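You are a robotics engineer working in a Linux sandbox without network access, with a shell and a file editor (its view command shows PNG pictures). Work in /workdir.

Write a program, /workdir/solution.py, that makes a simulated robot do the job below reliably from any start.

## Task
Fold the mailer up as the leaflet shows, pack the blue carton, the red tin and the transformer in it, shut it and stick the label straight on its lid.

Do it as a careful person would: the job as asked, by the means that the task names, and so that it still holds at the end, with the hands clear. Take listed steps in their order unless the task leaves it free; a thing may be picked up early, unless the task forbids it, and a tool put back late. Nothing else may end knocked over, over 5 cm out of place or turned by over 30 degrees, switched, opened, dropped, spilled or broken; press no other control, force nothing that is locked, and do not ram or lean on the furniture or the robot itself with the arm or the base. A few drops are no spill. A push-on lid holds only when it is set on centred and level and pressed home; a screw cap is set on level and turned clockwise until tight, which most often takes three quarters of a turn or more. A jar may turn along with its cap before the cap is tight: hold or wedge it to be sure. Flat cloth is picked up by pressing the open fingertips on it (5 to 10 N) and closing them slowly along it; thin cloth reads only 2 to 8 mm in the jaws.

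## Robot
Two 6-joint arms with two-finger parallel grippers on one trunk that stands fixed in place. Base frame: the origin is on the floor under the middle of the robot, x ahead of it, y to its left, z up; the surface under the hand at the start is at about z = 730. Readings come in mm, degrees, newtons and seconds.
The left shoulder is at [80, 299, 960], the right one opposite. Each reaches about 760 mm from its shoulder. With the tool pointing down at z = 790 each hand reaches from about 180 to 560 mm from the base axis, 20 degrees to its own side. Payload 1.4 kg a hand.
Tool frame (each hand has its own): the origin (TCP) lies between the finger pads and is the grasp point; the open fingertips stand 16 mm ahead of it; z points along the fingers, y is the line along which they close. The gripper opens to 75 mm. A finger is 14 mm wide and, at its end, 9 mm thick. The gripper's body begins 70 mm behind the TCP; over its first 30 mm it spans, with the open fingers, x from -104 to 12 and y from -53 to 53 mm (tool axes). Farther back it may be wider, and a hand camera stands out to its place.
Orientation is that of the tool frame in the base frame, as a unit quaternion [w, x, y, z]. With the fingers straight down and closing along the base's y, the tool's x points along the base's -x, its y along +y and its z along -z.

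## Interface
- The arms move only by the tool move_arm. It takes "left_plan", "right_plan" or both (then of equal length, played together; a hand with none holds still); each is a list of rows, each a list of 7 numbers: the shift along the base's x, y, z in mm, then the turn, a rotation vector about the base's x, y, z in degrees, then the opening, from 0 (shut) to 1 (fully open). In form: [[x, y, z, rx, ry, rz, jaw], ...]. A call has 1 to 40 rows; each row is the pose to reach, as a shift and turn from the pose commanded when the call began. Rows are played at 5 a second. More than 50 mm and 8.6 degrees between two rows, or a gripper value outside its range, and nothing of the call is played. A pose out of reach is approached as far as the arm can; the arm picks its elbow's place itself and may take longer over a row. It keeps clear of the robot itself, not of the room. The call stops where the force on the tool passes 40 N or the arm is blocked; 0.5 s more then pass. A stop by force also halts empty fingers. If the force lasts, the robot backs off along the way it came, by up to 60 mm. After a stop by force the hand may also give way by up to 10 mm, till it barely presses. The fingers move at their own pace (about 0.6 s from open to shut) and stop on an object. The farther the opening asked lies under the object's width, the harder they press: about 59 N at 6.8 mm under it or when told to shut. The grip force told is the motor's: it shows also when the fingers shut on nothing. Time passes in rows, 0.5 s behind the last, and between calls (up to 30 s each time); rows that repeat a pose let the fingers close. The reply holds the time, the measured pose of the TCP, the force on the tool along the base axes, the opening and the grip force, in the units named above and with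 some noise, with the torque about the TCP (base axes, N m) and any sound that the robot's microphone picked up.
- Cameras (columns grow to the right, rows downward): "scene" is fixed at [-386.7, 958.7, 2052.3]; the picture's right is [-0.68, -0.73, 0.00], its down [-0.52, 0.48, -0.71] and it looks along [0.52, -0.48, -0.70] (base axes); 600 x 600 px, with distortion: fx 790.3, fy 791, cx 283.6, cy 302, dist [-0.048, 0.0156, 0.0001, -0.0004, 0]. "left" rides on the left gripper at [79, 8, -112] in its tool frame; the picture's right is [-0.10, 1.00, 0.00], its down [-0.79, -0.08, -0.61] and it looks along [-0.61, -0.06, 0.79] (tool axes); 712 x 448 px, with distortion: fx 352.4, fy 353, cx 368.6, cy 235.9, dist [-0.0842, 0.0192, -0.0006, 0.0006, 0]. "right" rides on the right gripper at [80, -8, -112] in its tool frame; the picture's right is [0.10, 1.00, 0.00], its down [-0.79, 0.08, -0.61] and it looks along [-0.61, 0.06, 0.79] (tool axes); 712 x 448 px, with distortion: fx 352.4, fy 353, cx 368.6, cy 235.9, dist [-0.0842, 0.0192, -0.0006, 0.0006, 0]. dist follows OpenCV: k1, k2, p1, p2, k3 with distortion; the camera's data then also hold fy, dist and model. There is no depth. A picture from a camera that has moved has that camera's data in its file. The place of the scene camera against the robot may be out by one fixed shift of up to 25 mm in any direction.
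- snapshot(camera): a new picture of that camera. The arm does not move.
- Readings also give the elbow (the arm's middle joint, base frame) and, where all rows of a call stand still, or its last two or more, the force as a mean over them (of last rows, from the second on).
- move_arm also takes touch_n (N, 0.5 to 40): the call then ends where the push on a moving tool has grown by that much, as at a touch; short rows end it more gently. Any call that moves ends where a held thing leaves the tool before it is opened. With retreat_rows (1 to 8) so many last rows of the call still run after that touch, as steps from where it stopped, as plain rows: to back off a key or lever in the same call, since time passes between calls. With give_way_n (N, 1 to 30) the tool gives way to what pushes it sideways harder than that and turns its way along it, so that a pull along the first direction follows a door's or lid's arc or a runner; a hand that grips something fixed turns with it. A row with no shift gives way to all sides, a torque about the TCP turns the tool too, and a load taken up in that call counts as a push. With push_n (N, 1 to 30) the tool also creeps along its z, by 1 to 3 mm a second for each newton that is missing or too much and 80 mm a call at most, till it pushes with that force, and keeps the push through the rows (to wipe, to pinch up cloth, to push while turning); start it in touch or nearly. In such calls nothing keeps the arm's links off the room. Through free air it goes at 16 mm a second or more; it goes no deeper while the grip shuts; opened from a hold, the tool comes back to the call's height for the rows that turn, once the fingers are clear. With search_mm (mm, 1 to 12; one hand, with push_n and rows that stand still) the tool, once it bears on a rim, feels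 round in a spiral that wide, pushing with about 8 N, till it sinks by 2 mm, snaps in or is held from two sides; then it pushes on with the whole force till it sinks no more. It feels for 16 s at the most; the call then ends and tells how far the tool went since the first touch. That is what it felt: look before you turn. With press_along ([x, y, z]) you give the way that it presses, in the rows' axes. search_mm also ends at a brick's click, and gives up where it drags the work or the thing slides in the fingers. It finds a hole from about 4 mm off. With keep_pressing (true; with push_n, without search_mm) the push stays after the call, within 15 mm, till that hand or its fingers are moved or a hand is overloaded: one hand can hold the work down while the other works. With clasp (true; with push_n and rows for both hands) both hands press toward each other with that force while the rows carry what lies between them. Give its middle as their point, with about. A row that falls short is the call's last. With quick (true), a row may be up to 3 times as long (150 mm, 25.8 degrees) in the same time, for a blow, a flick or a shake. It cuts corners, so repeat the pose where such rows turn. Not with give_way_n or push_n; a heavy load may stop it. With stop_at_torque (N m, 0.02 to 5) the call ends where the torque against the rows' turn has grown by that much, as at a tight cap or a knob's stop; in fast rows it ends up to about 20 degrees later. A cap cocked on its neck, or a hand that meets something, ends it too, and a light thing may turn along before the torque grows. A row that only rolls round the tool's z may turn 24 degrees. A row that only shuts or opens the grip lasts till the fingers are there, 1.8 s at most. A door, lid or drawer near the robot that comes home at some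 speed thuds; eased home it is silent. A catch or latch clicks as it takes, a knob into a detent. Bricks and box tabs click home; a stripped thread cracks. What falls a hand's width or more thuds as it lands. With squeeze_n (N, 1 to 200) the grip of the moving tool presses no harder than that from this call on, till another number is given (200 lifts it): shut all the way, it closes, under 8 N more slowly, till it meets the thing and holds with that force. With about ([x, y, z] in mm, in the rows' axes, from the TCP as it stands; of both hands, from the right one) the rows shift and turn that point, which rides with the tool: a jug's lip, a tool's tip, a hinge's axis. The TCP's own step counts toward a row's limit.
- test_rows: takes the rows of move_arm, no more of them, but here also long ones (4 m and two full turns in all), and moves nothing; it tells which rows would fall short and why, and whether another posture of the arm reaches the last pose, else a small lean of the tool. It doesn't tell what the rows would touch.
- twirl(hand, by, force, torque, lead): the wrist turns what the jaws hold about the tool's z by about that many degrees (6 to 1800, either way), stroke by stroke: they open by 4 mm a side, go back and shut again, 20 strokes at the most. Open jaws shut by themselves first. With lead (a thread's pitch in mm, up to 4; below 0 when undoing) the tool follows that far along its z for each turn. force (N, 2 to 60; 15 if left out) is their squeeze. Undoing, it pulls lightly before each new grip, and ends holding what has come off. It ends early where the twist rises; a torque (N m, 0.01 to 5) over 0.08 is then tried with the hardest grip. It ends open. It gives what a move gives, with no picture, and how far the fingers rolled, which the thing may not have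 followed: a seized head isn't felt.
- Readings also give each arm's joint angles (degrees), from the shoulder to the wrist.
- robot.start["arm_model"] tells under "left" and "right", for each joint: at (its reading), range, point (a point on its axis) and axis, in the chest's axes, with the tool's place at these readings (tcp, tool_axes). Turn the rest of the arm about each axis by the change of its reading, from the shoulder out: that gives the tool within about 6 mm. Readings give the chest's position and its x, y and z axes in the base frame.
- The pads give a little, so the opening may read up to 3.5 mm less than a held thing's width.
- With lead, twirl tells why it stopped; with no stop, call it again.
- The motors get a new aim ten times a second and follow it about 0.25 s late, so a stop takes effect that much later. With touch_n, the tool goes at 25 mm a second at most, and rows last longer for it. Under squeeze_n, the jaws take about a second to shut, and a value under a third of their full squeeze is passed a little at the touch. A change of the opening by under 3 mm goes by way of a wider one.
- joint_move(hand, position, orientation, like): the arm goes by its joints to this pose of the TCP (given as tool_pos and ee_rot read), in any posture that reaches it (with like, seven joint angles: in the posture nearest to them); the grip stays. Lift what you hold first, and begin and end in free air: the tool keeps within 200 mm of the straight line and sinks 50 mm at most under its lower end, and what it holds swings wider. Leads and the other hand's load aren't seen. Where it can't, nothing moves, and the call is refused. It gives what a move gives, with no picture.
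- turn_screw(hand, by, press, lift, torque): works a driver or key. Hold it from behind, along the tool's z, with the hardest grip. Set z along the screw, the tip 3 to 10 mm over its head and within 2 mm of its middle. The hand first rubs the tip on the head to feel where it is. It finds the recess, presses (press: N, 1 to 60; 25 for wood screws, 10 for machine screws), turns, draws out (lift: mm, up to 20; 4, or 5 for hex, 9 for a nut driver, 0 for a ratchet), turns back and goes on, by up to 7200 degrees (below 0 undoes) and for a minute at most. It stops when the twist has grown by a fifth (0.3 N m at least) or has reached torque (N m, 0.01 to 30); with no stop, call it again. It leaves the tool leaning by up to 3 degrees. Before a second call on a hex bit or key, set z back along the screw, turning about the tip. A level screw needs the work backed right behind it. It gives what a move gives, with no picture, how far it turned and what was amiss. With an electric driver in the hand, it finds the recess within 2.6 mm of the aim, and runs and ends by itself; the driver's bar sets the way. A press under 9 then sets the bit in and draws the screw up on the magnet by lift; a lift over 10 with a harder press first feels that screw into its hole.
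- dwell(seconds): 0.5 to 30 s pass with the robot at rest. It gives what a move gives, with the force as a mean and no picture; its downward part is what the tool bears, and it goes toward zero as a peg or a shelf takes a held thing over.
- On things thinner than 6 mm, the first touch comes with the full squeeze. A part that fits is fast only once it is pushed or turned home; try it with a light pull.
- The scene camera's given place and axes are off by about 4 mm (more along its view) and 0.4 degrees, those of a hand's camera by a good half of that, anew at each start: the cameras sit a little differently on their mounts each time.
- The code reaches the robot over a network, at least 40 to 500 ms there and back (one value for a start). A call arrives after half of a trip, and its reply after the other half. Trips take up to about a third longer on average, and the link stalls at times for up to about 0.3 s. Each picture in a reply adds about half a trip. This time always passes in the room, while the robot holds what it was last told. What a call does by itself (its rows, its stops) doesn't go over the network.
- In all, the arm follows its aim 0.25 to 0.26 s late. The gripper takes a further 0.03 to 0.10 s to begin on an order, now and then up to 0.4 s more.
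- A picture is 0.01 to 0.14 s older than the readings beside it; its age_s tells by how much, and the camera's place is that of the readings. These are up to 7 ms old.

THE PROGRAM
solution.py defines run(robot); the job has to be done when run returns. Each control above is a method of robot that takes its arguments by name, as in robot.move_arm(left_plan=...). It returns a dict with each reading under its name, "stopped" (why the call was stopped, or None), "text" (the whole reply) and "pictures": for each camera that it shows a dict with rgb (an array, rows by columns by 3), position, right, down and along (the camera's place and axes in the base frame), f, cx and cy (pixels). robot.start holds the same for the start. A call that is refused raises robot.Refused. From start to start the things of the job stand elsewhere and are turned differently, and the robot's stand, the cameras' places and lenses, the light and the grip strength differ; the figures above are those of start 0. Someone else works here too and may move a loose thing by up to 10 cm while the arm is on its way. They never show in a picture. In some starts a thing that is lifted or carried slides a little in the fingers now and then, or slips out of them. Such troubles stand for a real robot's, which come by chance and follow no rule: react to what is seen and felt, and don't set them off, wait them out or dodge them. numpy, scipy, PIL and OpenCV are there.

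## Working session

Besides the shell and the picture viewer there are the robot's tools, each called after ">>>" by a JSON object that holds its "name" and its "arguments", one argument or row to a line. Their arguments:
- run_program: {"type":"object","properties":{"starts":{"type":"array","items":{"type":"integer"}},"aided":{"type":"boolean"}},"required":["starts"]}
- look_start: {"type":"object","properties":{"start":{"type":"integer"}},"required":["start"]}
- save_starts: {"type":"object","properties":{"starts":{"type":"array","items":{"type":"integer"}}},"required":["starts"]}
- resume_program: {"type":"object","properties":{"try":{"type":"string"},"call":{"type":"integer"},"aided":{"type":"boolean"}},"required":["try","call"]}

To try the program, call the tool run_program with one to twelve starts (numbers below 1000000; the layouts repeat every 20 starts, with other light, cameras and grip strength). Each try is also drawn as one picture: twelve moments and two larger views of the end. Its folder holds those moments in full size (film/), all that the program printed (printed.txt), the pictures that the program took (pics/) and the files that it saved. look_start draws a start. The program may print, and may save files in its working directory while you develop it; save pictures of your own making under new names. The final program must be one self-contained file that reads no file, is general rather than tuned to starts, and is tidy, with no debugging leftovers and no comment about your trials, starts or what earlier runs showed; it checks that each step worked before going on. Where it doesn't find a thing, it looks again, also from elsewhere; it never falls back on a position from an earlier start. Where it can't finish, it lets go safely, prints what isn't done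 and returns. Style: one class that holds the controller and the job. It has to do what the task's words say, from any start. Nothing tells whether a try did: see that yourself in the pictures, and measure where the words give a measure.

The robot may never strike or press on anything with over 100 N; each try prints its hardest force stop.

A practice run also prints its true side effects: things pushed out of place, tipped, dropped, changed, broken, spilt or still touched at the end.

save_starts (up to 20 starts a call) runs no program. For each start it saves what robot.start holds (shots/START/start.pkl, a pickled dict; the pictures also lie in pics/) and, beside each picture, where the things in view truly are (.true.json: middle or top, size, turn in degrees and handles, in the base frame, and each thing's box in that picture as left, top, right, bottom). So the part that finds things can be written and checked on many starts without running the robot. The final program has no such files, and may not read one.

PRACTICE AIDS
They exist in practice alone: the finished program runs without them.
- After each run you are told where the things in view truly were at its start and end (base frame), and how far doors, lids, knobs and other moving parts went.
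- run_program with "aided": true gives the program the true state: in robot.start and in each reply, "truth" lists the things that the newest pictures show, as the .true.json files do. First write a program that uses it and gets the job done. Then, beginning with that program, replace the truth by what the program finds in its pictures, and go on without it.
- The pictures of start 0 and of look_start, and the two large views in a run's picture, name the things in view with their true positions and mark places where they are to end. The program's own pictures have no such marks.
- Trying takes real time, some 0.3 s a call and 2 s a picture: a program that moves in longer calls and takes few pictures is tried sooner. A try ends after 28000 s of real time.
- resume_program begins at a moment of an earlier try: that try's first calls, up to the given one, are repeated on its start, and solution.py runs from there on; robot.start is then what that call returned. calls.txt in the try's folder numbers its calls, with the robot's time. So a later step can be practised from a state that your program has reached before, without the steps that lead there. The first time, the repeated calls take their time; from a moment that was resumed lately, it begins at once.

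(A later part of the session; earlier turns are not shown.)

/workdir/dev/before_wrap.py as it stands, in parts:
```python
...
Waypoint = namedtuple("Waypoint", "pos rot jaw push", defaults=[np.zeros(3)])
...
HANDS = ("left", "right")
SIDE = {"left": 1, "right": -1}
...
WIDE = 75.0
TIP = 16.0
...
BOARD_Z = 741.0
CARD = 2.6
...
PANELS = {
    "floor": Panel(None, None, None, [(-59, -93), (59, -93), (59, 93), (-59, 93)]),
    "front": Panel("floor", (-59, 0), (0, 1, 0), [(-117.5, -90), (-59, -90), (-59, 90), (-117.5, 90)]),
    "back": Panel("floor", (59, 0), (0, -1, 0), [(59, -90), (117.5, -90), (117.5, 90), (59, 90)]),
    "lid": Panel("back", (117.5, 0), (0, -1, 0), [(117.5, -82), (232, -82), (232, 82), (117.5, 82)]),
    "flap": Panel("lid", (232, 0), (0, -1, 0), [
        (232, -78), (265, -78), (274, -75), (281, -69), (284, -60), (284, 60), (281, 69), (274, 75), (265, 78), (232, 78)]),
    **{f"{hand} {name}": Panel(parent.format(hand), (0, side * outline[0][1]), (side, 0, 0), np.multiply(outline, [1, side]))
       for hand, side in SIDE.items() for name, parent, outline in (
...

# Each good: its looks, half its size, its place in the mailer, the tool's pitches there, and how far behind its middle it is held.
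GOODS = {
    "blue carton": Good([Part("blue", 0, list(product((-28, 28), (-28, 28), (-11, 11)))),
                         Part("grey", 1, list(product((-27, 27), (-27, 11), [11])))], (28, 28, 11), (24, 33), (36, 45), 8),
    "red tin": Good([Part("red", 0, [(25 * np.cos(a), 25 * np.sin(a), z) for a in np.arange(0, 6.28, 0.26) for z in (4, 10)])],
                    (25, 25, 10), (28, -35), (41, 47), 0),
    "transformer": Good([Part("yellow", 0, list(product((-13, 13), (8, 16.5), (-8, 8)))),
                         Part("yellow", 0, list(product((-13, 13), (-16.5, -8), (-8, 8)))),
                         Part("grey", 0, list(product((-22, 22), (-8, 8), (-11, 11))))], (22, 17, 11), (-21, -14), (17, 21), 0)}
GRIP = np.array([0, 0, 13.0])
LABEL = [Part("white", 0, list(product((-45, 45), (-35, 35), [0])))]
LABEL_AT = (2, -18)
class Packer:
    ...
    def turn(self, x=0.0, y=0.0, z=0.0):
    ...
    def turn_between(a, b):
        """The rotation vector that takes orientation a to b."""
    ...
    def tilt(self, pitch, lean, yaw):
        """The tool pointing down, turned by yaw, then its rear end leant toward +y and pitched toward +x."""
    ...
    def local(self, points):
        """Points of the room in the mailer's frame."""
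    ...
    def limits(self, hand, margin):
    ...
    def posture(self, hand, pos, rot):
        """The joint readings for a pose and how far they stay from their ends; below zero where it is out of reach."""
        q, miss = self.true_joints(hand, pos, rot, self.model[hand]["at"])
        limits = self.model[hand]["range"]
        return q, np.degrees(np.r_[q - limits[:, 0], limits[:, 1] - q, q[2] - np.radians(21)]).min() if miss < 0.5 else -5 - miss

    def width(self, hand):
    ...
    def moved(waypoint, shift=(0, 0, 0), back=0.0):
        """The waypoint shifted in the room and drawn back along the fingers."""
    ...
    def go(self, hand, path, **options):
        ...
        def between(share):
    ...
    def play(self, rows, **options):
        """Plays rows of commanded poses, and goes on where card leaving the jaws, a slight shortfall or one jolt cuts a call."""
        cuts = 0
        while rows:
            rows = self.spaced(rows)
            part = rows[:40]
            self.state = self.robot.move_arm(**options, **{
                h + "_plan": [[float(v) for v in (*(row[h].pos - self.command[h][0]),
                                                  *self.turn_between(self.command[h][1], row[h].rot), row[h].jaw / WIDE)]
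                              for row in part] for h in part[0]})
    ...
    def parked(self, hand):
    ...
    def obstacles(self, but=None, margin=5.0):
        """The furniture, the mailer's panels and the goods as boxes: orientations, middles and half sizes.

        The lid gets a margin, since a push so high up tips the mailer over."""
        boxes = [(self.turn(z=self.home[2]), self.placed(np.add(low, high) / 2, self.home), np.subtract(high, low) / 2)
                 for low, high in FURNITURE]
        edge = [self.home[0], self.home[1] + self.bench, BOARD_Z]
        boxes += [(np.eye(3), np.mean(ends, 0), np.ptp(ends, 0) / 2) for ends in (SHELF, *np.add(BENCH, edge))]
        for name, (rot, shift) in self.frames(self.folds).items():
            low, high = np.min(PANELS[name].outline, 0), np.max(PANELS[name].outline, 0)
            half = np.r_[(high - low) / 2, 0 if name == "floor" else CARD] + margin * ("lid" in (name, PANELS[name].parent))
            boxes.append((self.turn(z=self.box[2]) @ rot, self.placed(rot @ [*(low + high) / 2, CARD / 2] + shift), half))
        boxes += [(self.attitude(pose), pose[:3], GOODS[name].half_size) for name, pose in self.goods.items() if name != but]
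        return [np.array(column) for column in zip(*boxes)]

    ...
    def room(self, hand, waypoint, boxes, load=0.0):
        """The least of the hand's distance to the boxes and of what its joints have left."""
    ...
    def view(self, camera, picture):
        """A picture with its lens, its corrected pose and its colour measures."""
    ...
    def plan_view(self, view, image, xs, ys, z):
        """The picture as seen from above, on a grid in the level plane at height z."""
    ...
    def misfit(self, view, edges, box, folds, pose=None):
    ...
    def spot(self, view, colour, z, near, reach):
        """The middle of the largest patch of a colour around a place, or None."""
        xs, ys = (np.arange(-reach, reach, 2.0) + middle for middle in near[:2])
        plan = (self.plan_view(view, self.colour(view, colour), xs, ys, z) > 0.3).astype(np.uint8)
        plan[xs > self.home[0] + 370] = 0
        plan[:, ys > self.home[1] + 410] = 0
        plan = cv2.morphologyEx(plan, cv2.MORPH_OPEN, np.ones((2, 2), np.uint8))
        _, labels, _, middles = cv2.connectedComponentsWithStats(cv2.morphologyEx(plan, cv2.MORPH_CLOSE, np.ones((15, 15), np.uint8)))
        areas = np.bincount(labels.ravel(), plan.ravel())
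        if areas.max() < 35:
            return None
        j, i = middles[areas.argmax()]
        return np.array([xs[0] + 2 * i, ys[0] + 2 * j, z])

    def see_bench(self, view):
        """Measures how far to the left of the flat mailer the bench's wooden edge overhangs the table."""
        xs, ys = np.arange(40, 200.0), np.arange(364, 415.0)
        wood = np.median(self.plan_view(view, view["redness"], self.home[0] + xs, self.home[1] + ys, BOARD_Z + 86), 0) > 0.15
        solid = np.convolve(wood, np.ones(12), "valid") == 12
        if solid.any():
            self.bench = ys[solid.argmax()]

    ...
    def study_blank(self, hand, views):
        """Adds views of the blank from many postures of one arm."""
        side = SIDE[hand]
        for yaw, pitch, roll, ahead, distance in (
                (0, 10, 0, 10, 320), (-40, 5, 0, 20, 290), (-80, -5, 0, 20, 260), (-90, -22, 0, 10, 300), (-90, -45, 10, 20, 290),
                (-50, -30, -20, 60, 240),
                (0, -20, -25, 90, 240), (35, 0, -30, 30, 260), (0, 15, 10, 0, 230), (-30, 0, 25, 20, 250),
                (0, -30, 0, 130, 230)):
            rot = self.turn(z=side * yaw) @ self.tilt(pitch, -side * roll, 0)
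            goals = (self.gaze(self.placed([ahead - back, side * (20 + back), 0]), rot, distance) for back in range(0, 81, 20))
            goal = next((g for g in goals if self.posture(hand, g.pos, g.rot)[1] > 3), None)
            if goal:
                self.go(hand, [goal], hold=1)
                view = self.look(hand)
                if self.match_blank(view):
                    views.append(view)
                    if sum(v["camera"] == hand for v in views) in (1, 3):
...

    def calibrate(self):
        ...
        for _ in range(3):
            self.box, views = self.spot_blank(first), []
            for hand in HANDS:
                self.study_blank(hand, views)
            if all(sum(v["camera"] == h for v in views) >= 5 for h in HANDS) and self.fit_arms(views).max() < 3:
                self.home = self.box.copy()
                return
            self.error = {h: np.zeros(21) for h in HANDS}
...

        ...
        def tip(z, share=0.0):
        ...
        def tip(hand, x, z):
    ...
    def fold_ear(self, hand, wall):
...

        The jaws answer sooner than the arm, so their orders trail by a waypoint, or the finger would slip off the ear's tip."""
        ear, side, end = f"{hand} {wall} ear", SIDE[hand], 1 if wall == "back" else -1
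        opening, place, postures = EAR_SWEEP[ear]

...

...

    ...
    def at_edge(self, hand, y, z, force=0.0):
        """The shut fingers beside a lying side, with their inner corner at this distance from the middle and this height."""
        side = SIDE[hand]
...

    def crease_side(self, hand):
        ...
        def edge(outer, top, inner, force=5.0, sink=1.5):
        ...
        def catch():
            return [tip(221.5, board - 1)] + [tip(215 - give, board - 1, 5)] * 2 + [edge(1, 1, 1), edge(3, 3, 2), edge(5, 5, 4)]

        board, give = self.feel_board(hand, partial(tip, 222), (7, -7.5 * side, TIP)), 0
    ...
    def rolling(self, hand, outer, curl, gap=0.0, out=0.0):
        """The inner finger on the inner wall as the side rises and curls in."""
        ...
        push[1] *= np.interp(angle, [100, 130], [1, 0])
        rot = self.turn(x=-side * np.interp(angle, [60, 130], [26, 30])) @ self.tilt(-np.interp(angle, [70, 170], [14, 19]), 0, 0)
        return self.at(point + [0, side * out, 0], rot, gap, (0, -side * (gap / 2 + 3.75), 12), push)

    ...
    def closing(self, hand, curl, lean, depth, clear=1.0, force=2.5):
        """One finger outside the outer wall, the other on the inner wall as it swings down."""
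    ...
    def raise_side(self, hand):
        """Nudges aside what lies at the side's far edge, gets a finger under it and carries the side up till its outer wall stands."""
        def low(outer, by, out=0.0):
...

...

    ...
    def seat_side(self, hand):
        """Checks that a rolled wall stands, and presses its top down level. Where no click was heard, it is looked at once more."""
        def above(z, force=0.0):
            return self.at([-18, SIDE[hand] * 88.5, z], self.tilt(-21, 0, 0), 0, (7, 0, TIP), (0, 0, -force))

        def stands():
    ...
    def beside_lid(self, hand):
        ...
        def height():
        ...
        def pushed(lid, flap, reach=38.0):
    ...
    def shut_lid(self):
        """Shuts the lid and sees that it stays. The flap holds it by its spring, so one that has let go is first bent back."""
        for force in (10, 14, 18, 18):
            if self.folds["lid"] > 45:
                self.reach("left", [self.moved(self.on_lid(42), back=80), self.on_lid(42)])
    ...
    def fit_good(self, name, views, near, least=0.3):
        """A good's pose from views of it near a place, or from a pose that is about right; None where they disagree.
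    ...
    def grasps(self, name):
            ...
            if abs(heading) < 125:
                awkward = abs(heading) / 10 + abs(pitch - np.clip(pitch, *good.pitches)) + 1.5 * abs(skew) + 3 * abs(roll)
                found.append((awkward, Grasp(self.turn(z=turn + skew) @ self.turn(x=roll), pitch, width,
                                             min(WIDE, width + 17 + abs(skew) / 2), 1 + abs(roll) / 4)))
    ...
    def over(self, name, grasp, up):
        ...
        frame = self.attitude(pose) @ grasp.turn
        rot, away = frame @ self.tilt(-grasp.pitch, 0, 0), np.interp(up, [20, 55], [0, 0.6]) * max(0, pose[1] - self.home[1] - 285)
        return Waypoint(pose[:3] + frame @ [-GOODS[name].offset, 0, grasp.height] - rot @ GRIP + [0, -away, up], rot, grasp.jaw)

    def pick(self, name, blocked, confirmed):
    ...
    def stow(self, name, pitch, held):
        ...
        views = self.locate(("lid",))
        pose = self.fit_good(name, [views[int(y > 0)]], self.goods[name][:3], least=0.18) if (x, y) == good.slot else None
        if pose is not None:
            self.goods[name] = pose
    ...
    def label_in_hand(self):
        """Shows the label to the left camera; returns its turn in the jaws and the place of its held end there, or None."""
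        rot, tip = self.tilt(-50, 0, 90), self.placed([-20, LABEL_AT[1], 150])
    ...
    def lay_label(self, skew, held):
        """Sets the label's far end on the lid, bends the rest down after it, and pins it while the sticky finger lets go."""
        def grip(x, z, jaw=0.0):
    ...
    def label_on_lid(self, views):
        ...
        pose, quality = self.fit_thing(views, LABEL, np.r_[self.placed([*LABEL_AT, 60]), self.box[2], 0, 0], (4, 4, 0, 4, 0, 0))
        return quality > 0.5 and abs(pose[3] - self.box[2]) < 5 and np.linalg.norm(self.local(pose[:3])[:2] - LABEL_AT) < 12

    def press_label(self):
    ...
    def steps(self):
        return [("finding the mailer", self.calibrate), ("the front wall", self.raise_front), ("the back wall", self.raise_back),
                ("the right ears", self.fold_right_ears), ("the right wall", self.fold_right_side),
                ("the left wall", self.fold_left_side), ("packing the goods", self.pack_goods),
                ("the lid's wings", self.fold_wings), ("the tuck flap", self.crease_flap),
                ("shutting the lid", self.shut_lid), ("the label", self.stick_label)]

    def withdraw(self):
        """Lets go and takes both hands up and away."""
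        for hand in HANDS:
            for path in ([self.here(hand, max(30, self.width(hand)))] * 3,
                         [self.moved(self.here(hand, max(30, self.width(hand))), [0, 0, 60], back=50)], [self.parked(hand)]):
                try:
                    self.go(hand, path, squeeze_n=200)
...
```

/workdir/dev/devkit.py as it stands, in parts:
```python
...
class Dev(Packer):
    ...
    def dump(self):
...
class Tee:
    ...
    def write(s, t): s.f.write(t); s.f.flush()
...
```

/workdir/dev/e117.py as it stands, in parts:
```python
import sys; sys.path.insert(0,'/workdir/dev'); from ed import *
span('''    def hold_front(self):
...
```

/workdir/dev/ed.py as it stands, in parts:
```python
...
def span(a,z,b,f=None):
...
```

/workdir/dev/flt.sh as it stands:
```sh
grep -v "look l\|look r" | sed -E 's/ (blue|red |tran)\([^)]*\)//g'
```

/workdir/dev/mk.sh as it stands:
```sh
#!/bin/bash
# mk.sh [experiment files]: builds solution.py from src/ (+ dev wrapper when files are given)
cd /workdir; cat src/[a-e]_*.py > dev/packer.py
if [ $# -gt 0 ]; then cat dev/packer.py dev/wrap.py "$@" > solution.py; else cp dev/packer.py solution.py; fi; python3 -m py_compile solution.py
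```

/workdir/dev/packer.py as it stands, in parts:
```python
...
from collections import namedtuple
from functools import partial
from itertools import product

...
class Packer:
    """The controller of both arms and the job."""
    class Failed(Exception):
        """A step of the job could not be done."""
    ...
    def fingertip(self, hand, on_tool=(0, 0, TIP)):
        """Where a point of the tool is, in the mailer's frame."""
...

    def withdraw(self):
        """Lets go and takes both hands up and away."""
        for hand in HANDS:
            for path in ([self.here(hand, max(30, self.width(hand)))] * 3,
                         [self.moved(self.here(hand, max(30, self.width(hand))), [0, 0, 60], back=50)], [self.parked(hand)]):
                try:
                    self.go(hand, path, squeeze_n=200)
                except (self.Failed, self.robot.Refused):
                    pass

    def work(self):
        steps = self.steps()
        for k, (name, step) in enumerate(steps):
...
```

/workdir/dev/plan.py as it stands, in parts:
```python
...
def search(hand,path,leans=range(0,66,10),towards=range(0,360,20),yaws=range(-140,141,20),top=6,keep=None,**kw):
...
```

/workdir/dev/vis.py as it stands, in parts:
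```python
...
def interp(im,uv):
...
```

```bash
cd /workdir && cat > dev/e118.py <<'E'
import sys; sys.path.insert(0,'/workdir/dev'); from ed import *
sub('''# Each good: its looks, half its size, its place in the mailer, the tool's pitches there, and how far behind its middle it is held.
''','''# Each good: its looks, half its size, its place in the mailer, the tool's pitches there,
# and how far behind its middle it is held.
''')
sub('''        (232, -78), (265, -78), (274, -75), (281, -69), (284, -60), (284, 60), (281, 69), (274, 75), (265, 78), (232, 78)]),''',
'''        (232, -78), (265, -78), (274, -75), (281, -69), (284, -60),
        (284, 60), (281, 69), (274, 75), (265, 78), (232, 78)]),''')
sub('''[11])))], (28, 28, 11), (24, 33)''','''[11])))],
                        (28, 28, 11), (24, 33)''')
sub('''(-11, 11))))], (22, 17, 11), (-21, -14)''','''(-11, 11))))],
                        (22, 17, 11), (-21, -14)''')
sub('''        return q, np.degrees(np.r_[q - limits[:, 0], limits[:, 1] - q, q[2] - np.radians(21)]).min() if miss < 0.5 else -5 - miss
''','''        slack = np.degrees(np.r_[q - limits[:, 0], limits[:, 1] - q, q[2] - np.radians(21)]).min()
        return q, slack if miss < 0.5 else -5 - miss
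''')
sub('''"""Plays rows of commanded poses, and goes on where card leaving the jaws, a slight shortfall or one jolt cuts a call."""''',
'''"""Plays rows of commanded poses.

        It goes on where card leaving the jaws, a slight shortfall or one jolt cuts a call."""''')
sub('''            half = np.r_[(high - low) / 2, 0 if name == "floor" else CARD] + margin * ("lid" in (name, PANELS[name].parent))
''','''            extra = margin * ("lid" in (name, PANELS[name].parent))
            half = np.r_[(high - low) / 2, 0 if name == "floor" else CARD] + extra
''')
sub('''        _, labels, _, middles = cv2.connectedComponentsWithStats(cv2.morphologyEx(plan, cv2.MORPH_CLOSE, np.ones((15, 15), np.uint8)))
''','''        joined = cv2.morphologyEx(plan, cv2.MORPH_CLOSE, np.ones((15, 15), np.uint8))
        _, labels, _, middles = cv2.connectedComponentsWithStats(joined)
''')
sub('''        wood = np.median(self.plan_view(view, view["redness"], self.home[0] + xs, self.home[1] + ys, BOARD_Z + 86), 0) > 0.15
        solid = np.convolve(wood, np.ones(12), "valid") == 12
''','''        redness = self.plan_view(view, view["redness"], self.home[0] + xs, self.home[1] + ys, BOARD_Z + 86)
        solid = np.convolve(np.median(redness, 0) > 0.15, np.ones(12), "valid") == 12
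''')
sub('''                (0, 10, 0, 10, 320), (-40, 5, 0, 20, 290), (-80, -5, 0, 20, 260), (-90, -22, 0, 10, 300), (-90, -45, 10, 20, 290),
                (-50, -30, -20, 60, 240),
                (0, -20, -25, 90, 240), (35, 0, -30, 30, 260), (0, 15, 10, 0, 230), (-30, 0, 25, 20, 250),
                (0, -30, 0, 130, 230)):''','''                (0, 10, 0, 10, 320), (-40, 5, 0, 20, 290), (-80, -5, 0, 20, 260), (-90, -22, 0, 10, 300),
                (-90, -45, 10, 20, 290), (-50, -30, -20, 60, 240), (0, -20, -25, 90, 240), (35, 0, -30, 30, 260),
                (0, 15, 10, 0, 230), (-30, 0, 25, 20, 250), (0, -30, 0, 130, 230)):''')
sub('''        The jaws answer sooner than the arm, so their orders trail by a waypoint, or the finger would slip off the ear's tip."""''',
'''        The jaws answer sooner than the arm, so their orders trail by a waypoint,
        or the finger would slip off the ear's tip."""''')
sub('''"""The shut fingers beside a lying side, with their inner corner at this distance from the middle and this height."""''',
'''"""The shut fingers beside a lying side, their inner corner this far from the middle and this high."""''')
sub('''            return [tip(221.5, board - 1)] + [tip(215 - give, board - 1, 5)] * 2 + [edge(1, 1, 1), edge(3, 3, 2), edge(5, 5, 4)]
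''','''            return ([tip(221.5, board - 1)] + [tip(215 - give, board - 1, 5)] * 2
                    + [edge(1, 1, 1), edge(3, 3, 2), edge(5, 5, 4)])
''')
sub('''        rot = self.turn(x=-side * np.interp(angle, [60, 130], [26, 30])) @ self.tilt(-np.interp(angle, [70, 170], [14, 19]), 0, 0)
''','''        lean, pitch = np.interp(angle, [60, 130], [26, 30]), np.interp(angle, [70, 170], [14, 19])
        rot = self.turn(x=-side * lean) @ self.tilt(-pitch, 0, 0)
''')
sub('''"""Nudges aside what lies at the side's far edge, gets a finger under it and carries the side up till its outer wall stands."""''',
'''"""Gets a finger under a side and carries it up till its outer wall stands.

        What lies at the side's far edge is nudged aside first."""''')
sub('''"""Checks that a rolled wall stands, and presses its top down level. Where no click was heard, it is looked at once more."""''',
'''"""Checks that a rolled wall stands, and presses its top down level.

        Where no click was heard, it is looked at once more."""''')
sub('''"""Shuts the lid and sees that it stays. The flap holds it by its spring, so one that has let go is first bent back."""''',
'''"""Shuts the lid and sees that it stays.

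        The flap holds it by its spring, so one that has let go is first bent back."""''')
sub('''                awkward = abs(heading) / 10 + abs(pitch - np.clip(pitch, *good.pitches)) + 1.5 * abs(skew) + 3 * abs(roll)
''','''                awkward = (abs(heading) / 10 + abs(pitch - np.clip(pitch, *good.pitches))
                           + 1.5 * abs(skew) + 3 * abs(roll))
''')
sub('''        rot, away = frame @ self.tilt(-grasp.pitch, 0, 0), np.interp(up, [20, 55], [0, 0.6]) * max(0, pose[1] - self.home[1] - 285)
        return Waypoint(pose[:3] + frame @ [-GOODS[name].offset, 0, grasp.height] - rot @ GRIP + [0, -away, up], rot, grasp.jaw)
''','''        rot = frame @ self.tilt(-grasp.pitch, 0, 0)
        away = np.interp(up, [20, 55], [0, 0.6]) * max(0, pose[1] - self.home[1] - 285)
        point = pose[:3] + frame @ [-GOODS[name].offset, 0, grasp.height]
        return Waypoint(point - rot @ GRIP + [0, -away, up], rot, grasp.jaw)
''')
sub('''        pose = self.fit_good(name, [views[int(y > 0)]], self.goods[name][:3], least=0.18) if (x, y) == good.slot else None
''','''        if (x, y) != good.slot:
            return False
        pose = self.fit_good(name, [views[int(y > 0)]], self.goods[name][:3], least=0.18)
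''')
sub('''"""Shows the label to the left camera; returns its turn in the jaws and the place of its held end there, or None."""''',
'''"""Shows the label to the left camera; returns its turn in the jaws and its held end's place there, or None."""''')
sub('''"""Sets the label's far end on the lid, bends the rest down after it, and pins it while the sticky finger lets go."""''',
'''"""Sets the label's far end on the lid, bends the rest down, and pins it while the sticky finger lets go."""''')
sub('''        return quality > 0.5 and abs(pose[3] - self.box[2]) < 5 and np.linalg.norm(self.local(pose[:3])[:2] - LABEL_AT) < 12
''','''        off = np.linalg.norm(self.local(pose[:3])[:2] - LABEL_AT)
        return quality > 0.5 and abs(pose[3] - self.box[2]) < 5 and off < 12
''')
sub('''        return [("finding the mailer", self.calibrate), ("the front wall", self.raise_front), ("the back wall", self.raise_back),
                ("the right ears", self.fold_right_ears), ("the right wall", self.fold_right_side),
                ("the left wall", self.fold_left_side), ("packing the goods", self.pack_goods),
                ("the lid's wings", self.fold_wings), ("the tuck flap", self.crease_flap),
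                ("shutting the lid", self.shut_lid), ("the label", self.stick_label)]
''','''        return [("finding the mailer", self.calibrate),
                ("the front wall", self.raise_front),
                ("the back wall", self.raise_back),
                ("the right ears", self.fold_right_ears),
                ("the right wall", self.fold_right_side),
                ("the left wall", self.fold_left_side),
                ("packing the goods", self.pack_goods),
                ("the lid's wings", self.fold_wings),
                ("the tuck flap", self.crease_flap),
                ("shutting the lid", self.shut_lid),
                ("the label", self.stick_label)]
''')
E
python3 dev/e118.py; sh dev/mk.sh; cp solution.py dev/before_wrap.py
cat > dev/wrapl.py <<'E'
import tokenize,io,glob,ast
W=120
def once(text):
    lines=text.split('\n'); stack=[]; cands={}; prev=None
    toks=[]
    try:
        for t in tokenize.generate_tokens(io.StringIO(text).readline): toks.append(t)
    except Exception as e: print('tok',e)
    fs=0
    for k,t in enumerate(toks):
        name=tokenize.tok_name[t.type]
        if name=='FSTRING_END': fs-=1; prev=t; continue
        if fs: continue
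        if name in('NL','COMMENT','NEWLINE','INDENT','DEDENT'): continue
        r,c=t.start
        if stack and prev is not None and prev.end[0]==r and t.string not in ')]}':
            kind='for' if t.string=='for' else ',' if prev.string==',' else 'op' if t.string in('+','and','@') and prev.string not in '([,=' else None
            if kind and not stack[-1][1]: cands.setdefault(r,[]).append((len(stack),kind,c,stack[-1][0]))
        if name=='FSTRING_START': fs+=1
        if stack and t.string in('for','lambda'): stack[-1][1]=True
        if stack and t.string in('in',':'): stack[-1][1]=False
        if name=='OP' and t.string in '([{':
            nxt=toks[k+1]
            stack.append([t.end[1] if tokenize.tok_name[nxt.type]!='NL' else toks[k+2].start[1],False])
        elif name=='OP' and t.string in ')]}': stack.pop()
        prev=t
    for r in sorted(cands,reverse=True):
        L=lines[r-1]
        if len(L)<=W: continue
        ok=[(d+(0.9 if kind==',' and len(L)-c<22 else 0)*1.3-(0.5 if kind=='for' else 0)+(0.1 if kind=='op' else 0),abs(c-ind-(len(L)-c)),c,ind) for d,kind,c,ind in cands[r] if c<=W+1 and ind+len(L)-c<=W and c-ind>12]
        if not ok: print('cannot',L); continue
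        _,_,c,ind=min(ok); lines[r-1:r]=[L[:c].rstrip(),' '*ind+L[c:]]
    return '\n'.join(lines)
files=sorted(glob.glob('/workdir/src/[a-e]_*.py')); MARK='#@@@\n'
text=MARK.join(open(f).read() for f in files); new=once(text)
assert ast.dump(ast.parse(text))==ast.dump(ast.parse(new))
for f,p in zip(files,new.split(MARK)): open(f,'w').write(p)
E
python3 dev/wrapl.py; sh dev/mk.sh; awk 'length>120' solution.py; diff dev/before_wrap.py solution.py | grep '^>' | cut -c3-
```

```text
FINGER = np.array([(x, r, z, r) for z, back, r in ((12, 7, 4), (3, 15, 4.5), (-7, 25, 6),
                                                   (-22, 40, 8), (-38, 55, 9.5), (-54, 100, 12))
HAND = np.array([*product((-84, -46, -8), (-33, 0, 33), [-86], [25]),
                 *product((-98, -46, 6), (-47, 47), (-76, -94), [6]),
    **{f"{hand} {name}": Panel(parent.format(hand), (0, side * outline[0][1]),
                               (side, 0, 0), np.multiply(outline, [1, side]))
FURNITURE = [((-500, -400, -50), (290, 400, -3)),
             ((-500, -400, -50), (600, 400, -12)), ((140, -341, 0), (272, -209, 80)),
    "red tin": Good([Part("red", 0, [(25 * np.cos(a), 25 * np.sin(a), z)
                                     for a in np.arange(0, 6.28, 0.26) for z in (4, 10)])],
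                                np.linalg.norm(self.turn_between(last[h].rot, w.rot)) / 8.4)
                            for h, w in row.items())) + 1
            spaced += [{h: Waypoint(last[h].pos + share * (w.pos - last[h].pos),
                                    self.blend(last[h].rot, w.rot, share), w.jaw)
                                                  *self.turn_between(self.command[h][1],
                                                                     row[h].rot), row[h].jaw / WIDE)]
                    hand=hand, position=pos.tolist(),
                    orientation=np.roll(Rotation.from_matrix(rot).as_quat(), 1).tolist(),
            boxes.append((self.turn(z=self.box[2]) @ rot,
                          self.placed(rot @ [*(low + high) / 2, CARD / 2] + shift), half))
        boxes += [(self.attitude(pose), pose[:3], GOODS[name].half_size)
                  for name, pose in self.goods.items() if name != but]
                rooms += [self.room(hand, (a.pos + k / count * (b.pos - a.pos),
                                           between(k / count), goal.jaw), boxes, 34)
            one, other = (self.silhouette(view, self.box, {**self.folds, **f}).astype(int)
                          for f in (folds, rather_than))
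                lambda x: np.r_[self.misfit(view, edges, self.box, {},
                                            (pos + x[:3], self.turn(*x[3:]) @ rot)), x * pull],
                pixels = self.project(view, self.placed(points, x[42:]),
                                      self.camera_pose(view, errors(x)[view["camera"]]))
            goals = (self.gaze(self.placed([ahead - back, side * (20 + back), 0]), rot, distance)
                     for back in range(0, 81, 20))
        self.go(hand, [self.moved(here, [4 * (z > 0), SIDE[hand] * y, z])
                       for y, z in ((0, 0), (0, 20), (25, 90), (110, 130))])
        self.go("right", [flat(-121, board - 1)] + [flat(-116, board - 1, 7)] * 2
                + [lifted(a) for a in (2, 5, 10, 16, 16)], step=10)
        self.go("right", [lifted(a) for a in (19, 22, 22, 15, 8)]
                + [flat(-119, 4), flat(-122, 2), flat(-122, board - 2.5)], hold=1)
        self.go("right", [flat(-121, board - 1)] + [flat(give - 116, board - 1, 7)] * 2
                + [lifted(a) for a in (2, 5, 10, 16)], step=10)
            self.both(lambda h: [tip(h, -62, board[h]), tip(h, way - 53, board[h]),
                                 tip(h, way - 60, 4), tip(h, way - 62, 40)], step=8)
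        path = [self.front_grip(front, back=back)
                for back, front in ((45, 12), (35, 28), (25, 45), (15, 63), (6, 80), (0, 90))]
        self.go("left", [self.ear_grip(a, jaw, out=out, centred=True)
                         for a, jaw, out in ((85, 22.5, 0), (80, 30, 0), (80, 30, 70))])
        self.go(hand, catch() + [edge(7, 10, 7), edge(8, 20, 10, 4, 2.5),
                                 edge(8, 33, 12, 4, 3), edge(8, 48, 14, 3, 3)], step=10, hold=6)
        point = self.on(hand + " inner", folds,
                        (-10, side * (158.5 + np.interp(angle, [36, 100, 240], [48, 38, 42])), -4.5))
        self.reach(hand, [self.at_edge(hand, y, z)
                          for y, z in ((205, 110), (205, 50), (205, 7), (238, 7), (222, 7))], step=20)
                self.go(hand, [low(0, 8, 3), low(8, 6), low(18, 4), low(32, 2)]
                        + [self.rolling(hand, *angles) for angles in (
            self.go(hand, [self.moved(self.here(hand), [0, 20 * SIDE[hand], 50]),
                           self.at_edge(hand, 222, 110), self.at_edge(hand, 222, 60)])
        self.go(hand, [self.closing(hand, 164, -10, 50), self.closing(hand, 171, -10, 49),
                       self.closing(hand, 177, -10, 48, -1),
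        self.go(hand, [self.moved(above(z, force), lag)
                       for z, force in ((65, 0), (62, 0), (60, 8), (58, 14), (56, 20))], hold=4)
            return self.at(self.on_wing(hand, angle, 185.5, 115, 0) + [0, SIDE[hand] * out, 0],
                           self.beside_lid(hand), gap,
        self.both(lambda h: [claw(h, *pose)
                             for pose in ((45, 1), (60, 2), (75, 3), (90, 4), (105, 4))], step=12, hold=1)
        self.both(lambda h: [claw(h, *pose)
                             for pose in ((118, 4, 36), (130, 3, 29), (141, 2.5, 23), (152, 2, 15.5 + 1.5 * SIDE[h]))],
        self.both(lambda h: [release(h, *pose)
                             for pose in ((30,), (50,), (70,), (70,), (70,), (70, 40), (70, 100))], step=20)
        self.check(all(self.support(views, {}, {hand + " wing": 45}) > 0 for hand in HANDS),
                   "the lid's wings did not stay in")
        self.go("right", [press(77, 74, force, jaw)
                          for jaw, force in ((7.5, 3), (22.5, 4.5), (37.5, 4.5), (60, 4.5))], hold=1)
        self.go("right", [press(100, 56, 3.5), press(80, 56, 1),
                          press(58, 56, 0), self.moved(press(45, 52, 0), back=70)])
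        return self.at(self.on("lid", folds, (204, 40, 0)), self.tilt(0, 40, -90),
                       0, (6, -5, TIP), force * self.normal("lid", folds))
                          for lean, flap, force in ((1, 66, 0.4), (6, 78, 2), (11, 85, 3), (16, 88, 3.3))],
                step=10, hold=1)
        self.go("right", [self.on_flap(lid, 88, 56, (0, 0, -3))
                          for lid in np.linspace(rest + 16, 48, 5)[1:]], step=10, hold=1)
            self.move({"left": [borne(lid) for lid, _ in steps],
                       "right": [pushed(lid, 114, reach) for lid, reach in steps]},
        self.go("left", [self.on_lid(lid) for lid in (path[-1][0] - 5, 70, 50)]
                + [self.moved(self.on_lid(50), back=80)])
            pose, quality = self.fit_thing(views, good.parts, start,
                                           np.multiply(spread, (1, 1, loose, 1, loose, loose)), yaws)
        places += [self.placed([x, y, 14], self.home)
                   for x, y in ((170, 260), (270, 160), (30, 290), (280, 340), (-60, 170))]
        for turn, skew, roll, pitch in product(range(0, 360, 90 if square else 15),
                                               (0, 10, -10, 20, -20)[:5 if square else 1],
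            x, y = max(((20, 225), (120, 240), (20, 300)),
                       key=lambda spot: min(110, *np.linalg.norm(np.subtract(others, spot), axis=1)))
        self.go("left", [self.moved(put(*place, width + 6), lag)
                         for place in ((-3, 35), (-4, 90), (-26, 130))], squeeze_n=200)
        self.go("right", [Waypoint(tip + [0, 0, 20] - TIP * rot[:, 2], rot, 0),
                          Waypoint(tip - TIP * rot[:, 2], rot, 0)])
        self.go("left", [self.moved(self.here("left"), [0, 0, z]) for z in (0, 15)]
                + [self.lookout("left")._replace(jaw=0)])
        pose, quality = self.fit_thing(views, LABEL,
                                       np.r_[self.placed([*LABEL_AT, 60]), self.box[2], 0, 0], (4, 4, 0, 4, 0, 0))
                         [self.moved(self.here(hand, max(30, self.width(hand))), [0, 0, 60], back=50)],
                         [self.parked(hand)]):
```

```bash
cd /workdir && cp solution.py dev/before_wrap.py && cat > dev/e119.py <<'E'
import sys; sys.path.insert(0,'/workdir/dev'); from ed import *
sub('''FINGER = np.array([(x, r, z, r) for z, back, r in ((12, 7, 4), (3, 15, 4.5), (-7, 25, 6),
                                                   (-22, 40, 8), (-38, 55, 9.5), (-54, 100, 12))
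''','''FINGER = np.array([(x, r, z, r)
                   for z, back, r in ((12, 7, 4), (3, 15, 4.5), (-7, 25, 6), (-22, 40, 8), (-38, 55, 9.5), (-54, 100, 12))
''' if 0 else '''FINGER_SHAPE = (12, 7, 4), (3, 15, 4.5), (-7, 25, 6), (-22, 40, 8), (-38, 55, 9.5), (-54, 100, 12)
FINGER = np.array([(x, r, z, r) for z, back, r in FINGER_SHAPE
''')
sub('''FURNITURE = [((-500, -400, -50), (290, 400, -3)),
             ((-500, -400, -50), (600, 400, -12)), ((140, -341, 0), (272, -209, 80)),
''','''FURNITURE = [((-500, -400, -50), (290, 400, -3)),
             ((-500, -400, -50), (600, 400, -12)),
             ((140, -341, 0), (272, -209, 80)),
''')
sub('''                                                  *self.turn_between(self.command[h][1],
                                                                     row[h].rot), row[h].jaw / WIDE)]
''','''                                                  *self.turn_between(self.command[h][1], row[h].rot),
                                                  row[h].jaw / WIDE)]
''')
sub('''                rooms += [self.room(hand, (a.pos + k / count * (b.pos - a.pos),
                                           between(k / count), goal.jaw), boxes, 34)
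                          for k in range(1, count + 1)]
''','''                rooms += [self.room(hand, (a.pos + share * (b.pos - a.pos), between(share), goal.jaw), boxes, 34)
                          for share in np.arange(1, count + 1) / count]
''')
sub('''                lambda x: np.r_[self.misfit(view, edges, self.box, {},
                                            (pos + x[:3], self.turn(*x[3:]) @ rot)), x * pull],
''','''                lambda x: np.r_[self.misfit(view, edges, self.box, {}, (pos + x[:3], self.turn(*x[3:]) @ rot)),
                                x * pull],
''')
sub('''                self.go(hand, [low(0, 8, 3), low(8, 6), low(18, 4), low(32, 2)]
                        + [self.rolling(hand, *angles) for angles in (
                    (46, 40), (60, 40), (75, 40), (84, 44), (85, 55, 18))], step=12)
''','''                self.go(hand, [low(0, 8, 3), low(8, 6), low(18, 4), low(32, 2)]
                        + [self.rolling(hand, *angles)
                           for angles in ((46, 40), (60, 40), (75, 40), (84, 44), (85, 55, 18))], step=12)
''')
sub('''        self.go(hand, [self.closing(hand, 164, -10, 50), self.closing(hand, 171, -10, 49),
                       self.closing(hand, 177, -10, 48, -1),
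                       home._replace(jaw=home.jaw - 2.25), shut], hold=4, squeeze_n=45)
''','''        self.go(hand, [self.closing(hand, *pose) for pose in ((164, -10, 50), (171, -10, 49), (177, -10, 48, -1))]
                + [home._replace(jaw=home.jaw - 2.25), shut], hold=4, squeeze_n=45)
''')
sub('''                           self.beside_lid(hand), gap,
                           (-6, -SIDE[hand] * gap / 2, TIP), (0, -SIDE[hand] * force, 0))
''','''                           self.beside_lid(hand), gap, (-6, -SIDE[hand] * gap / 2, TIP), (0, -SIDE[hand] * force, 0))
''')
sub('''                       "right": [pushed(lid, 114, reach) for lid, reach in steps]},
                      step=10, hold=1)
''','''                       "right": [pushed(lid, 114, reach) for lid, reach in steps]}, step=10, hold=1)
''')
sub('''        for hand in HANDS:
            for path in ([self.here(hand, max(30, self.width(hand)))] * 3,
                         [self.moved(self.here(hand, max(30, self.width(hand))), [0, 0, 60], back=50)],
                         [self.parked(hand)]):
''','''        for hand in HANDS:
            here = self.here(hand, min(WIDE, max(30, self.width(hand) + 8)))
            for path in ([here] * 3, [self.moved(here, [0, 0, 60], back=50)], [self.parked(hand)]):
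''')
E
python3 dev/e119.py; sh dev/mk.sh; awk 'length>120' solution.py; wc solution.py; python3 - <<'E'
import ast,re
s=open('/workdir/solution.py').read(); t=ast.parse(s)
names=[n.name for n in ast.walk(t) if isinstance(n,ast.FunctionDef)]+[x.id for n in t.body if isinstance(n,ast.Assign) for x in n.targets]
print('unused:',[n for n in names if len(re.findall(r'\b'+n+r'\b',s))<2])
print([l for l in s.split('\n') if re.search(r'\bopen\(|print\(|pickle|truth',l)])
E
time K=0:11 LIM="shelf=4,arm=6" timeout 400 python3 dev/dry.py 19 8 2>&1 | cut -c1-300 | tail -12
```

```text
 1811 11995 98309 solution.py
unused: ['run', '__init__']
['                print(f"Stopped: {reason}. Not done: {\', \'.join(name for name, _ in steps[k:])}.")', '        print("The mailer is folded, packed, shut and labelled.")']
locate:3 l miss  19cNone:-4
locate:3 r miss  19cNone:-4
pinch_wings:8 l joint 5 19cNone:2
pinch_wings:8 l miss  19cNone:-8
pinch_wings:8 r miss  19cNone:-8
raise_front:6 l joint 5 19cNone:2
secure_ear:5 l joint 5 19cNone:2
squeeze_wings:10 l joint 5 19cNone:2
squeeze_wings:17 l joint 5 19cNone:2
squeeze_wings:17 l miss  19cNone:-7
squeeze_wings:17 r miss  19cNone:-7
travel:25 l joint 5 19cNone:2
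real	0m32.799s
user	0m58.825s
sys	0m0.613s
```

```bash
cd /workdir && cat > dev/e120.py <<'E'
import sys; sys.path.insert(0,'/workdir/dev'); from ed import *
span('''    def withdraw(self):
''','''    def work(self):
''','''    def withdraw(self):
        """Lowers a good that is held till it touches, lets go, and takes both hands up and away."""
        for hand in HANDS:
            if self.jaw[hand] == 0 and self.width(hand) > 20:
                with suppress(self.Failed, self.robot.Refused):
                    self.go(hand, [self.moved(self.here(hand), [0, 0, 6 - self.fingertip(hand)[2]])], touch_n=4)
            here = self.here(hand, np.clip(self.width(hand) + 8, 30, WIDE))
            for path in ([here] * 3, [self.moved(here, [0, 0, 60], back=50)], [self.parked(hand)]):
                with suppress(self.Failed, self.robot.Refused):
                    self.go(hand, path, squeeze_n=200)

''')
sub('''from functools import partial
''','''from contextlib import suppress
from functools import partial
''')
E
python3 dev/e120.py; cat > dev/x_116.py <<'E'

class Weak(Dev):
    n=0
    def ear_grip(s,back,*a,**k): return super().ear_grip(min(back,100) if s.n==1 else back,*a,**k)
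    def crease_back(s): s.n+=1; super().crease_back()
class GiveUp(Dev):
    def steps(s): return [("finding the mailer", s.calibrate),("packing the goods", s.pack_goods)]
    def stow(s,*a): raise s.Failed('test')
def main(robot):
    m=[t for t in robot.start['truth'] if t['name']=='mailer'][0]
    if m['centre'][0]<350: Weak(robot).work(4)
    else: Packer.work(GiveUp(robot))
E
sh dev/mk.sh dev/x_116.py
```

```text
(no output)
```

>>> {"name": "run_program", "arguments": {
  "starts": [48,39],
  "aided": true
}}

```text
start 48: the program ran to its end; ended at 337 s after 184 calls; force stops 0; side effects: none; picture: runs/116_start48/film.png
truly, at the start (base frame, mm): mailer middle [324.0, 65.0, 742.0], turned -90.0 degrees; blue carton middle [412.0, 354.0, 752.0], turned 91.0 degrees; mailer inside top [328.0, 65.0, 744.0], turned -90.0 degrees; red tin middle [593.0, 236.0, 751.0], turned 111.0 degrees; transformer middle [483.0, 258.0, 752.0], turned -102.0 degrees; label middle [492.0, -210.0, 816.0], turned -90.0 degrees; mailer right front ear middle [237.0, -51.0, 742.0], turned to -0.0 degrees (shut 90.0, open 0.0); mailer right outer wall middle [324.0, -58.0, 742.0], turned to 0.0 degrees (shut 90.0, open 0.0); mailer right wall top middle [324.0, -90.0, 742.0], turned to -0.0 degrees (shut 90.0, open 0.0); mailer right inner wall middle [324.0, -122.0, 742.0], turned to -0.0 degrees (shut 90.0, open 0.0); mailer front wall middle [236.0, 65.0, 742.0], turned to 0.0 degrees (shut 90.0, open 0.0); mailer right back ear middle [411.0, -51.0, 742.0], turned to 0.0 degrees (shut 90.0, open 0.0); packing board middle [394.0, 65.0, 735.0], turned -90.0 degrees; mailer back wall middle [412.0, 65.0, 742.0], turned to -0.0 degrees (shut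 90.0, open 0.0); mailer left inner wall middle [324.0, 252.0, 742.0], turned to -0.0 degrees (shut 90.0, open 0.0); mailer left wall top middle [324.0, 220.0, 742.0], turned to -0.0 degrees (shut 90.0, open 0.0)
truly, at the end (base frame, mm): mailer middle [358.0, 64.0, 742.0], turned -90.0 degrees; blue carton middle [412.0, 354.0, 752.0], turned 91.0 degrees; mailer inside top [362.0, 64.0, 744.0], turned -90.0 degrees; red tin middle [593.0, 236.0, 751.0], turned 111.0 degrees; transformer middle [482.0, 251.0, 752.0], turned -100.0 degrees; label middle [492.0, -210.0, 816.0], turned -90.0 degrees; mailer right inner wall middle [359.0, -122.0, 743.0], turned to 0.0 degrees (shut 90.0, open 0.0); mailer left inner wall middle [356.0, 251.0, 743.0], turned to 0.1 degrees (shut 90.0, open 0.0); mailer right lid wing middle [459.0, -38.0, 852.0], turned to 0.0 degrees (shut 90.0, open 0.0); mailer left lid wing middle [457.0, 168.0, 852.0], turned to 0.7 degrees (shut 90.0, open 0.0); mailer right front ear middle [295.0, -52.0, 770.0], turned to -4.3 degrees (shut 90.0, open 0.0); mailer right wall top middle [358.0, -90.0, 743.0], turned to -0.0 degrees (shut 90.0, open 0.0); mailer left wall top middle [357.0, 219.0, 743.0], turned to 1.1 degrees (shut 90.0, open 0.0); mailer left front ear middle [294.0, 180.0, 770.0], turned to -3.9 degrees (shut 90.0, open 0.0); mailer right outer wall middle [358.0, -58.0, 743.0], turned to 0.2 degrees (shut 90.0, open 0.0); mailer right back ear middle [403.0, -24.0, 778.0], turned to 92.2 degrees (shut 90.0, open 0.0)
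truly, parts that move: mailer right front ear turns from 90 (shut) to 0 (open) degrees: -0 at the start, -16.3 to -0 on the way, -4.3 at the end; mailer right outer wall turns from 90 (shut) to 0 (open) degrees: 0 at the start, 0 to 0.6 on the way, 0.2 at the end; mailer right wall top turns from 90 (shut) to 0 (open) degrees: -0 at the start, -0.1 to -0 on the way, -0 at the end; mailer right inner wall turns from 90 (shut) to 0 (open) degrees: -0 at the start, -0 to -0 on the way, 0 at the end; mailer front wall turns from 90 (shut) to 0 (open) degrees: 0 at the start, 0 to 143.8 on the way, 85 at the end; mailer right back ear turns from 90 (shut) to 0 (open) degrees: 0 at the start, -0.6 to 161.1 on the way, 92.2 at the end; mailer back wall turns from 90 (shut) to 0 (open) degrees: -0 at the start, -0 to 134.5 on the way, 68.9 at the end; mailer left inner wall turns from 90 (shut) to 0 (open) degrees: -0 at the start, -0 to 0.1 on the way, 0.1 at the end

start 39: the program ran to its end; ended at 179 s after 120 calls; force stops 0; side effects: none; picture: runs/116_start39/film.png
truly, at the start (base frame, mm): mailer middle [372.0, 172.0, 742.0], turned -90.0 degrees; blue carton middle [612.0, 353.0, 752.0], turned -47.0 degrees; mailer inside top [376.0, 172.0, 744.0], turned -90.0 degrees; red tin middle [491.0, 373.0, 751.0], turned 141.0 degrees; transformer middle [393.0, 452.0, 752.0], turned 134.0 degrees; label middle [539.0, -104.0, 816.0], turned -90.0 degrees; mailer right front ear middle [285.0, 56.0, 742.0], turned to -0.0 degrees (shut 90.0, open 0.0); mailer right inner wall middle [371.0, -15.0, 742.0], turned to -0.0 degrees (shut 90.0, open 0.0); mailer right wall top middle [371.0, 17.0, 742.0], turned to -0.0 degrees (shut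 90.0, open 0.0); mailer right outer wall middle [371.0, 49.0, 742.0], turned to 0.0 degrees (shut 90.0, open 0.0); mailer left front ear middle [285.0, 288.0, 742.0], turned to -0.0 degrees (shut 90.0, open 0.0); mailer front wall middle [284.0, 172.0, 742.0], turned to 0.0 degrees (shut 90.0, open 0.0); mailer left inner wall middle [372.0, 358.0, 742.0], turned to -0.0 degrees (shut 90.0, open 0.0); mailer left wall top middle [372.0, 326.0, 742.0], turned to -0.0 degrees (shut 90.0, open 0.0); mailer right back ear middle [458.0, 55.0, 742.0], turned to 0.0 degrees (shut 90.0, open 0.0); mailer left outer wall middle [372.0, 294.0, 742.0], turned to 0.0 degrees (shut 90.0, open 0.0)
truly, at the end (base frame, mm): mailer middle [372.0, 172.0, 742.0], turned -90.0 degrees; blue carton middle [611.0, 352.0, 752.0], turned -47.0 degrees; mailer inside top [376.0, 172.0, 744.0], turned -90.0 degrees; red tin middle [491.0, 373.0, 751.0], turned 141.0 degrees; transformer middle [393.0, 452.0, 752.0], turned 134.0 degrees; label middle [539.0, -104.0, 816.0], turned -90.0 degrees; mailer left front ear middle [285.0, 288.0, 742.0], turned to -0.0 degrees (shut 90.0, open 0.0); mailer left inner wall middle [372.0, 358.0, 742.0], turned to 0.0 degrees (shut 90.0, open 0.0); mailer left wall top middle [372.0, 326.0, 742.0], turned to 0.0 degrees (shut 90.0, open 0.0); mailer left outer wall middle [372.0, 294.0, 742.0], turned to -0.0 degrees (shut 90.0, open 0.0); mailer front wall middle [284.0, 172.0, 742.0], turned to 0.0 degrees (shut 90.0, open 0.0); mailer left back ear middle [459.0, 287.0, 742.0], turned to 0.0 degrees (shut 90.0, open 0.0); packing board middle [442.0, 171.0, 735.0], turned -90.0 degrees; mailer back wall middle [460.0, 171.0, 742.0], turned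 to -0.0 degrees (shut 90.0, open 0.0); mailer left lid wing middle [548.0, 274.0, 742.0], turned to 0.0 degrees (shut 90.0, open 0.0); mailer right front ear middle [285.0, 56.0, 742.0], turned to -0.0 degrees (shut 90.0, open 0.0)
truly, parts that move: mailer right front ear turns from 90 (shut) to 0 (open) degrees: -0 at the start, -0 to -0 on the way, -0 at the end; mailer right inner wall turns from 90 (shut) to 0 (open) degrees: -0 at the start, -0 to -0 on the way, 0 at the end; mailer right wall top turns from 90 (shut) to 0 (open) degrees: -0 at the start, -0 to -0 on the way, 0 at the end; mailer right outer wall turns from 90 (shut) to 0 (open) degrees: 0 at the start, 0 to 0 on the way, -0 at the end; mailer left front ear turns from 90 (shut) to 0 (open) degrees: -0 at the start, -0 to -0 on the way, -0 at the end; mailer front wall turns from 90 (shut) to 0 (open) degrees: 0 at the start, 0 to 0 on the way, 0 at the end; mailer left inner wall turns from 90 (shut) to 0 (open) degrees: -0 at the start, -0 to -0 on the way, 0 at the end; mailer left wall top turns from 90 (shut) to 0 (open) degrees: -0 at the start, -0 to -0 on the way, 0 at the end
Stopped: test. Not done: packing the goods.
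```

```bash
cd /workdir; sh dev/mk.sh; sed -n '/== step 2/,$p' runs/116_start48/log.txt | sh dev/flt.sh | grep -v "fold_ear\|hold_down\|secure_ear\|leave_floor" | uniq | cut -c1-150; echo; tail -16 runs/116_start39/log.txt | cut -c1-200
```

```text
== step 2 the back wall call 130 clock 192 real 246
#132 crease_back:3 M(335,68,743) y-2 t1 l e(-0,-2,-3) F(1,4,6) w55.6
#133 crease_back:5 M(333,66,743) y-2 t0 F=88.8 B=80.2 l e(1,0,0) F(0,0,-0) w2.0
#134 crease_back:7 F=85 r e(1,-0,1) F(-3,0,-2) w0.0
#135 crease_back:9 M(331,66,743) y-3 t0 B=98.2 eBL=1.6 l e(1,-0,0) F(2,-1,-0) w2.0
#136 crease_back:11 l e(0,0,0) F(1,-1,0) w2.0
#137 crease_back:12
#138 crease_back:13 M(311,58,744) y4 t1 B=57.9 wL=1.2 eBL=-1.1 l e(-1,0,-1) F(-2,-1,0) w16.3
#139 crease_back:15 M(317,60,742) y0 t0 B=50 l e(-0,1,-1) F(-2,-1,1) w30.1
#140 locate:3 l e(0,-0,-0) F(-1,1,-0) w75.2 r e(-0,1,1) F(1,1,-0) w74.5
  located [309.4  59.2   0.1] err [ 0.2 -0.7  0.1] n 330 front 85 back 50 lid -0
  located [309.5  59.2   0.1] err [ 0.2 -0.7  0.1] n 331 front 85 back 50 lid -0
#147 take_front:2 M(318,60,743) y0 t0 F=86.8 r e(-1,-1,-1) F(-1,-1,1) w2.3
#148 take_front:6 M(340,65,744) y0 t1 F=88.6 B=48.4 r e(1,-1,-0) F(-2,-2,1) w2.3
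#149 crease_back:3 M(340,66,744) y0 t1 l e(-0,-3,-3) F(-0,7,8) w55.5
#150 crease_back:5 M(340,64,744) y0 t0 F=90.1 B=81.1 eBL=0.2 l e(3,-1,1) F(3,1,-2) w1.5
#151 crease_back:7 M(340,64,744) y0 t1 F=85 r e(-0,0,0) F(-3,1,-1) w0.1
#152 crease_back:9 M(338,62,744) y-1 t1 B=120 eBL=1.2 l e(2,1,-0) F(1,0,-0) w1.5
#153 crease_back:11 M(335,62,743) y0 t0 B=134 oL=-1.2 tL=1.4 l e(1,0,-1) F(4,1,6) w12.8
#154 crease_back:12 M(334,62,742) y0 t0 B=134 eBL=0 oL=-0
#155 crease_back:13 M(327,60,742) y4 t0 B=76.7 eBL=1.5 l e(0,0,-1) F(-2,-1,2) w16.5
#156 crease_back:15 M(328,62,742) y3 t0 B=72.5 eBL=-1.4 l e(-1,1,-2) F(-2,-1,1) w29.7
#157 locate:3 l e(-1,-0,0) F(1,0,-2) w74.9 r e(0,0,1) F(1,-0,0) w75.0
  located [320.6  63.5   3. ] err [ 0.3  1.6 -0. ] n 328 front 84 back 72 lid 2
  located [320.6  63.5   3. ] err [ 0.3  1.6 -0. ] n 329 front 84 back 72 lid 2
== step 3 the right ears call 164 clock 295 real 376
  support 0.81 against {'right back ear': 5}
#174 take_front:2 M(329,62,743) y3 t0 F=86.5 r e(-1,-1,-1) F(-2,-2,0) w2.2
#175 take_front:6 M(357,65,744) y0 t1 F=88.4 r e(0,-1,-0) F(-2,-0,0) w2.2
#176 fold_right_ears:5 M(358,64,742) y0 t0 F=85 r e(-1,-1,1) F(2,2,-1) w16.2
#177 locate:3 l e(-0,-1,-0) F(-1,-1,0) w74.7 r e(0,-1,0) F(-1,0,0) w74.7
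  located [349.7  65.2   0.2] err [-0.6  1.3  0.3] n 337 front 85 back 68 lid 2
  located [349.7  65.2   0.2] err [-0.6  1.3  0.3] n 338 front 85 back 68 lid 2
real 423 s

#106 pick:18 l e(-1,1,-0) F(1,0,1) w75.1
#109 look left
  fit blue [242.5 180.9  11. ] [-46.3   0.    0. ] q 0.73 err [1.6 1.1 0. ] 1
#110 pick:25 l e(0,-0,-1) F(-3,0,1) w75.1
#111 pick:32 l e(-1,-0,-1) F(-0,-0,1) w54.0
#112 pick:37 blue(611,352,826 y-47 t0) l e(1,-1,4) F(-2,-0,-2) w54.0
   ! #113 stopped in row 1 (left hand): the force on the tool changed by as much as was asked; the commanded pose now lies on the row's line, as far along as the tool got
   ! #114 stopped in row 1 (left hand): the force on the tool changed by as much as was asked; the commanded pose now lies on the row's line, as far along as the tool got
#114 withdraw:5 l e(0,0,0) F(-3,0,-1) w54.0
#115 withdraw:9 blue(611,352,752 y-47 t0) l e(0,-0,1) F(2,0,-0) w62.4
#116 withdraw:9 l e(-2,-0,2) F(-0,0,-1) w62.4
#117 withdraw:9 l e(-1,1,-0) F(-1,-1,-1) w0.2
#118 withdraw:9 r e(-0,0,-0) F(-0,-0,0) w75.0
#119 withdraw:9 r e(-0,-1,1) F(-2,-2,-2) w75.0
#120 withdraw:9 r e(1,-0,1) F(2,-0,2) w75.0
real 210 s
```

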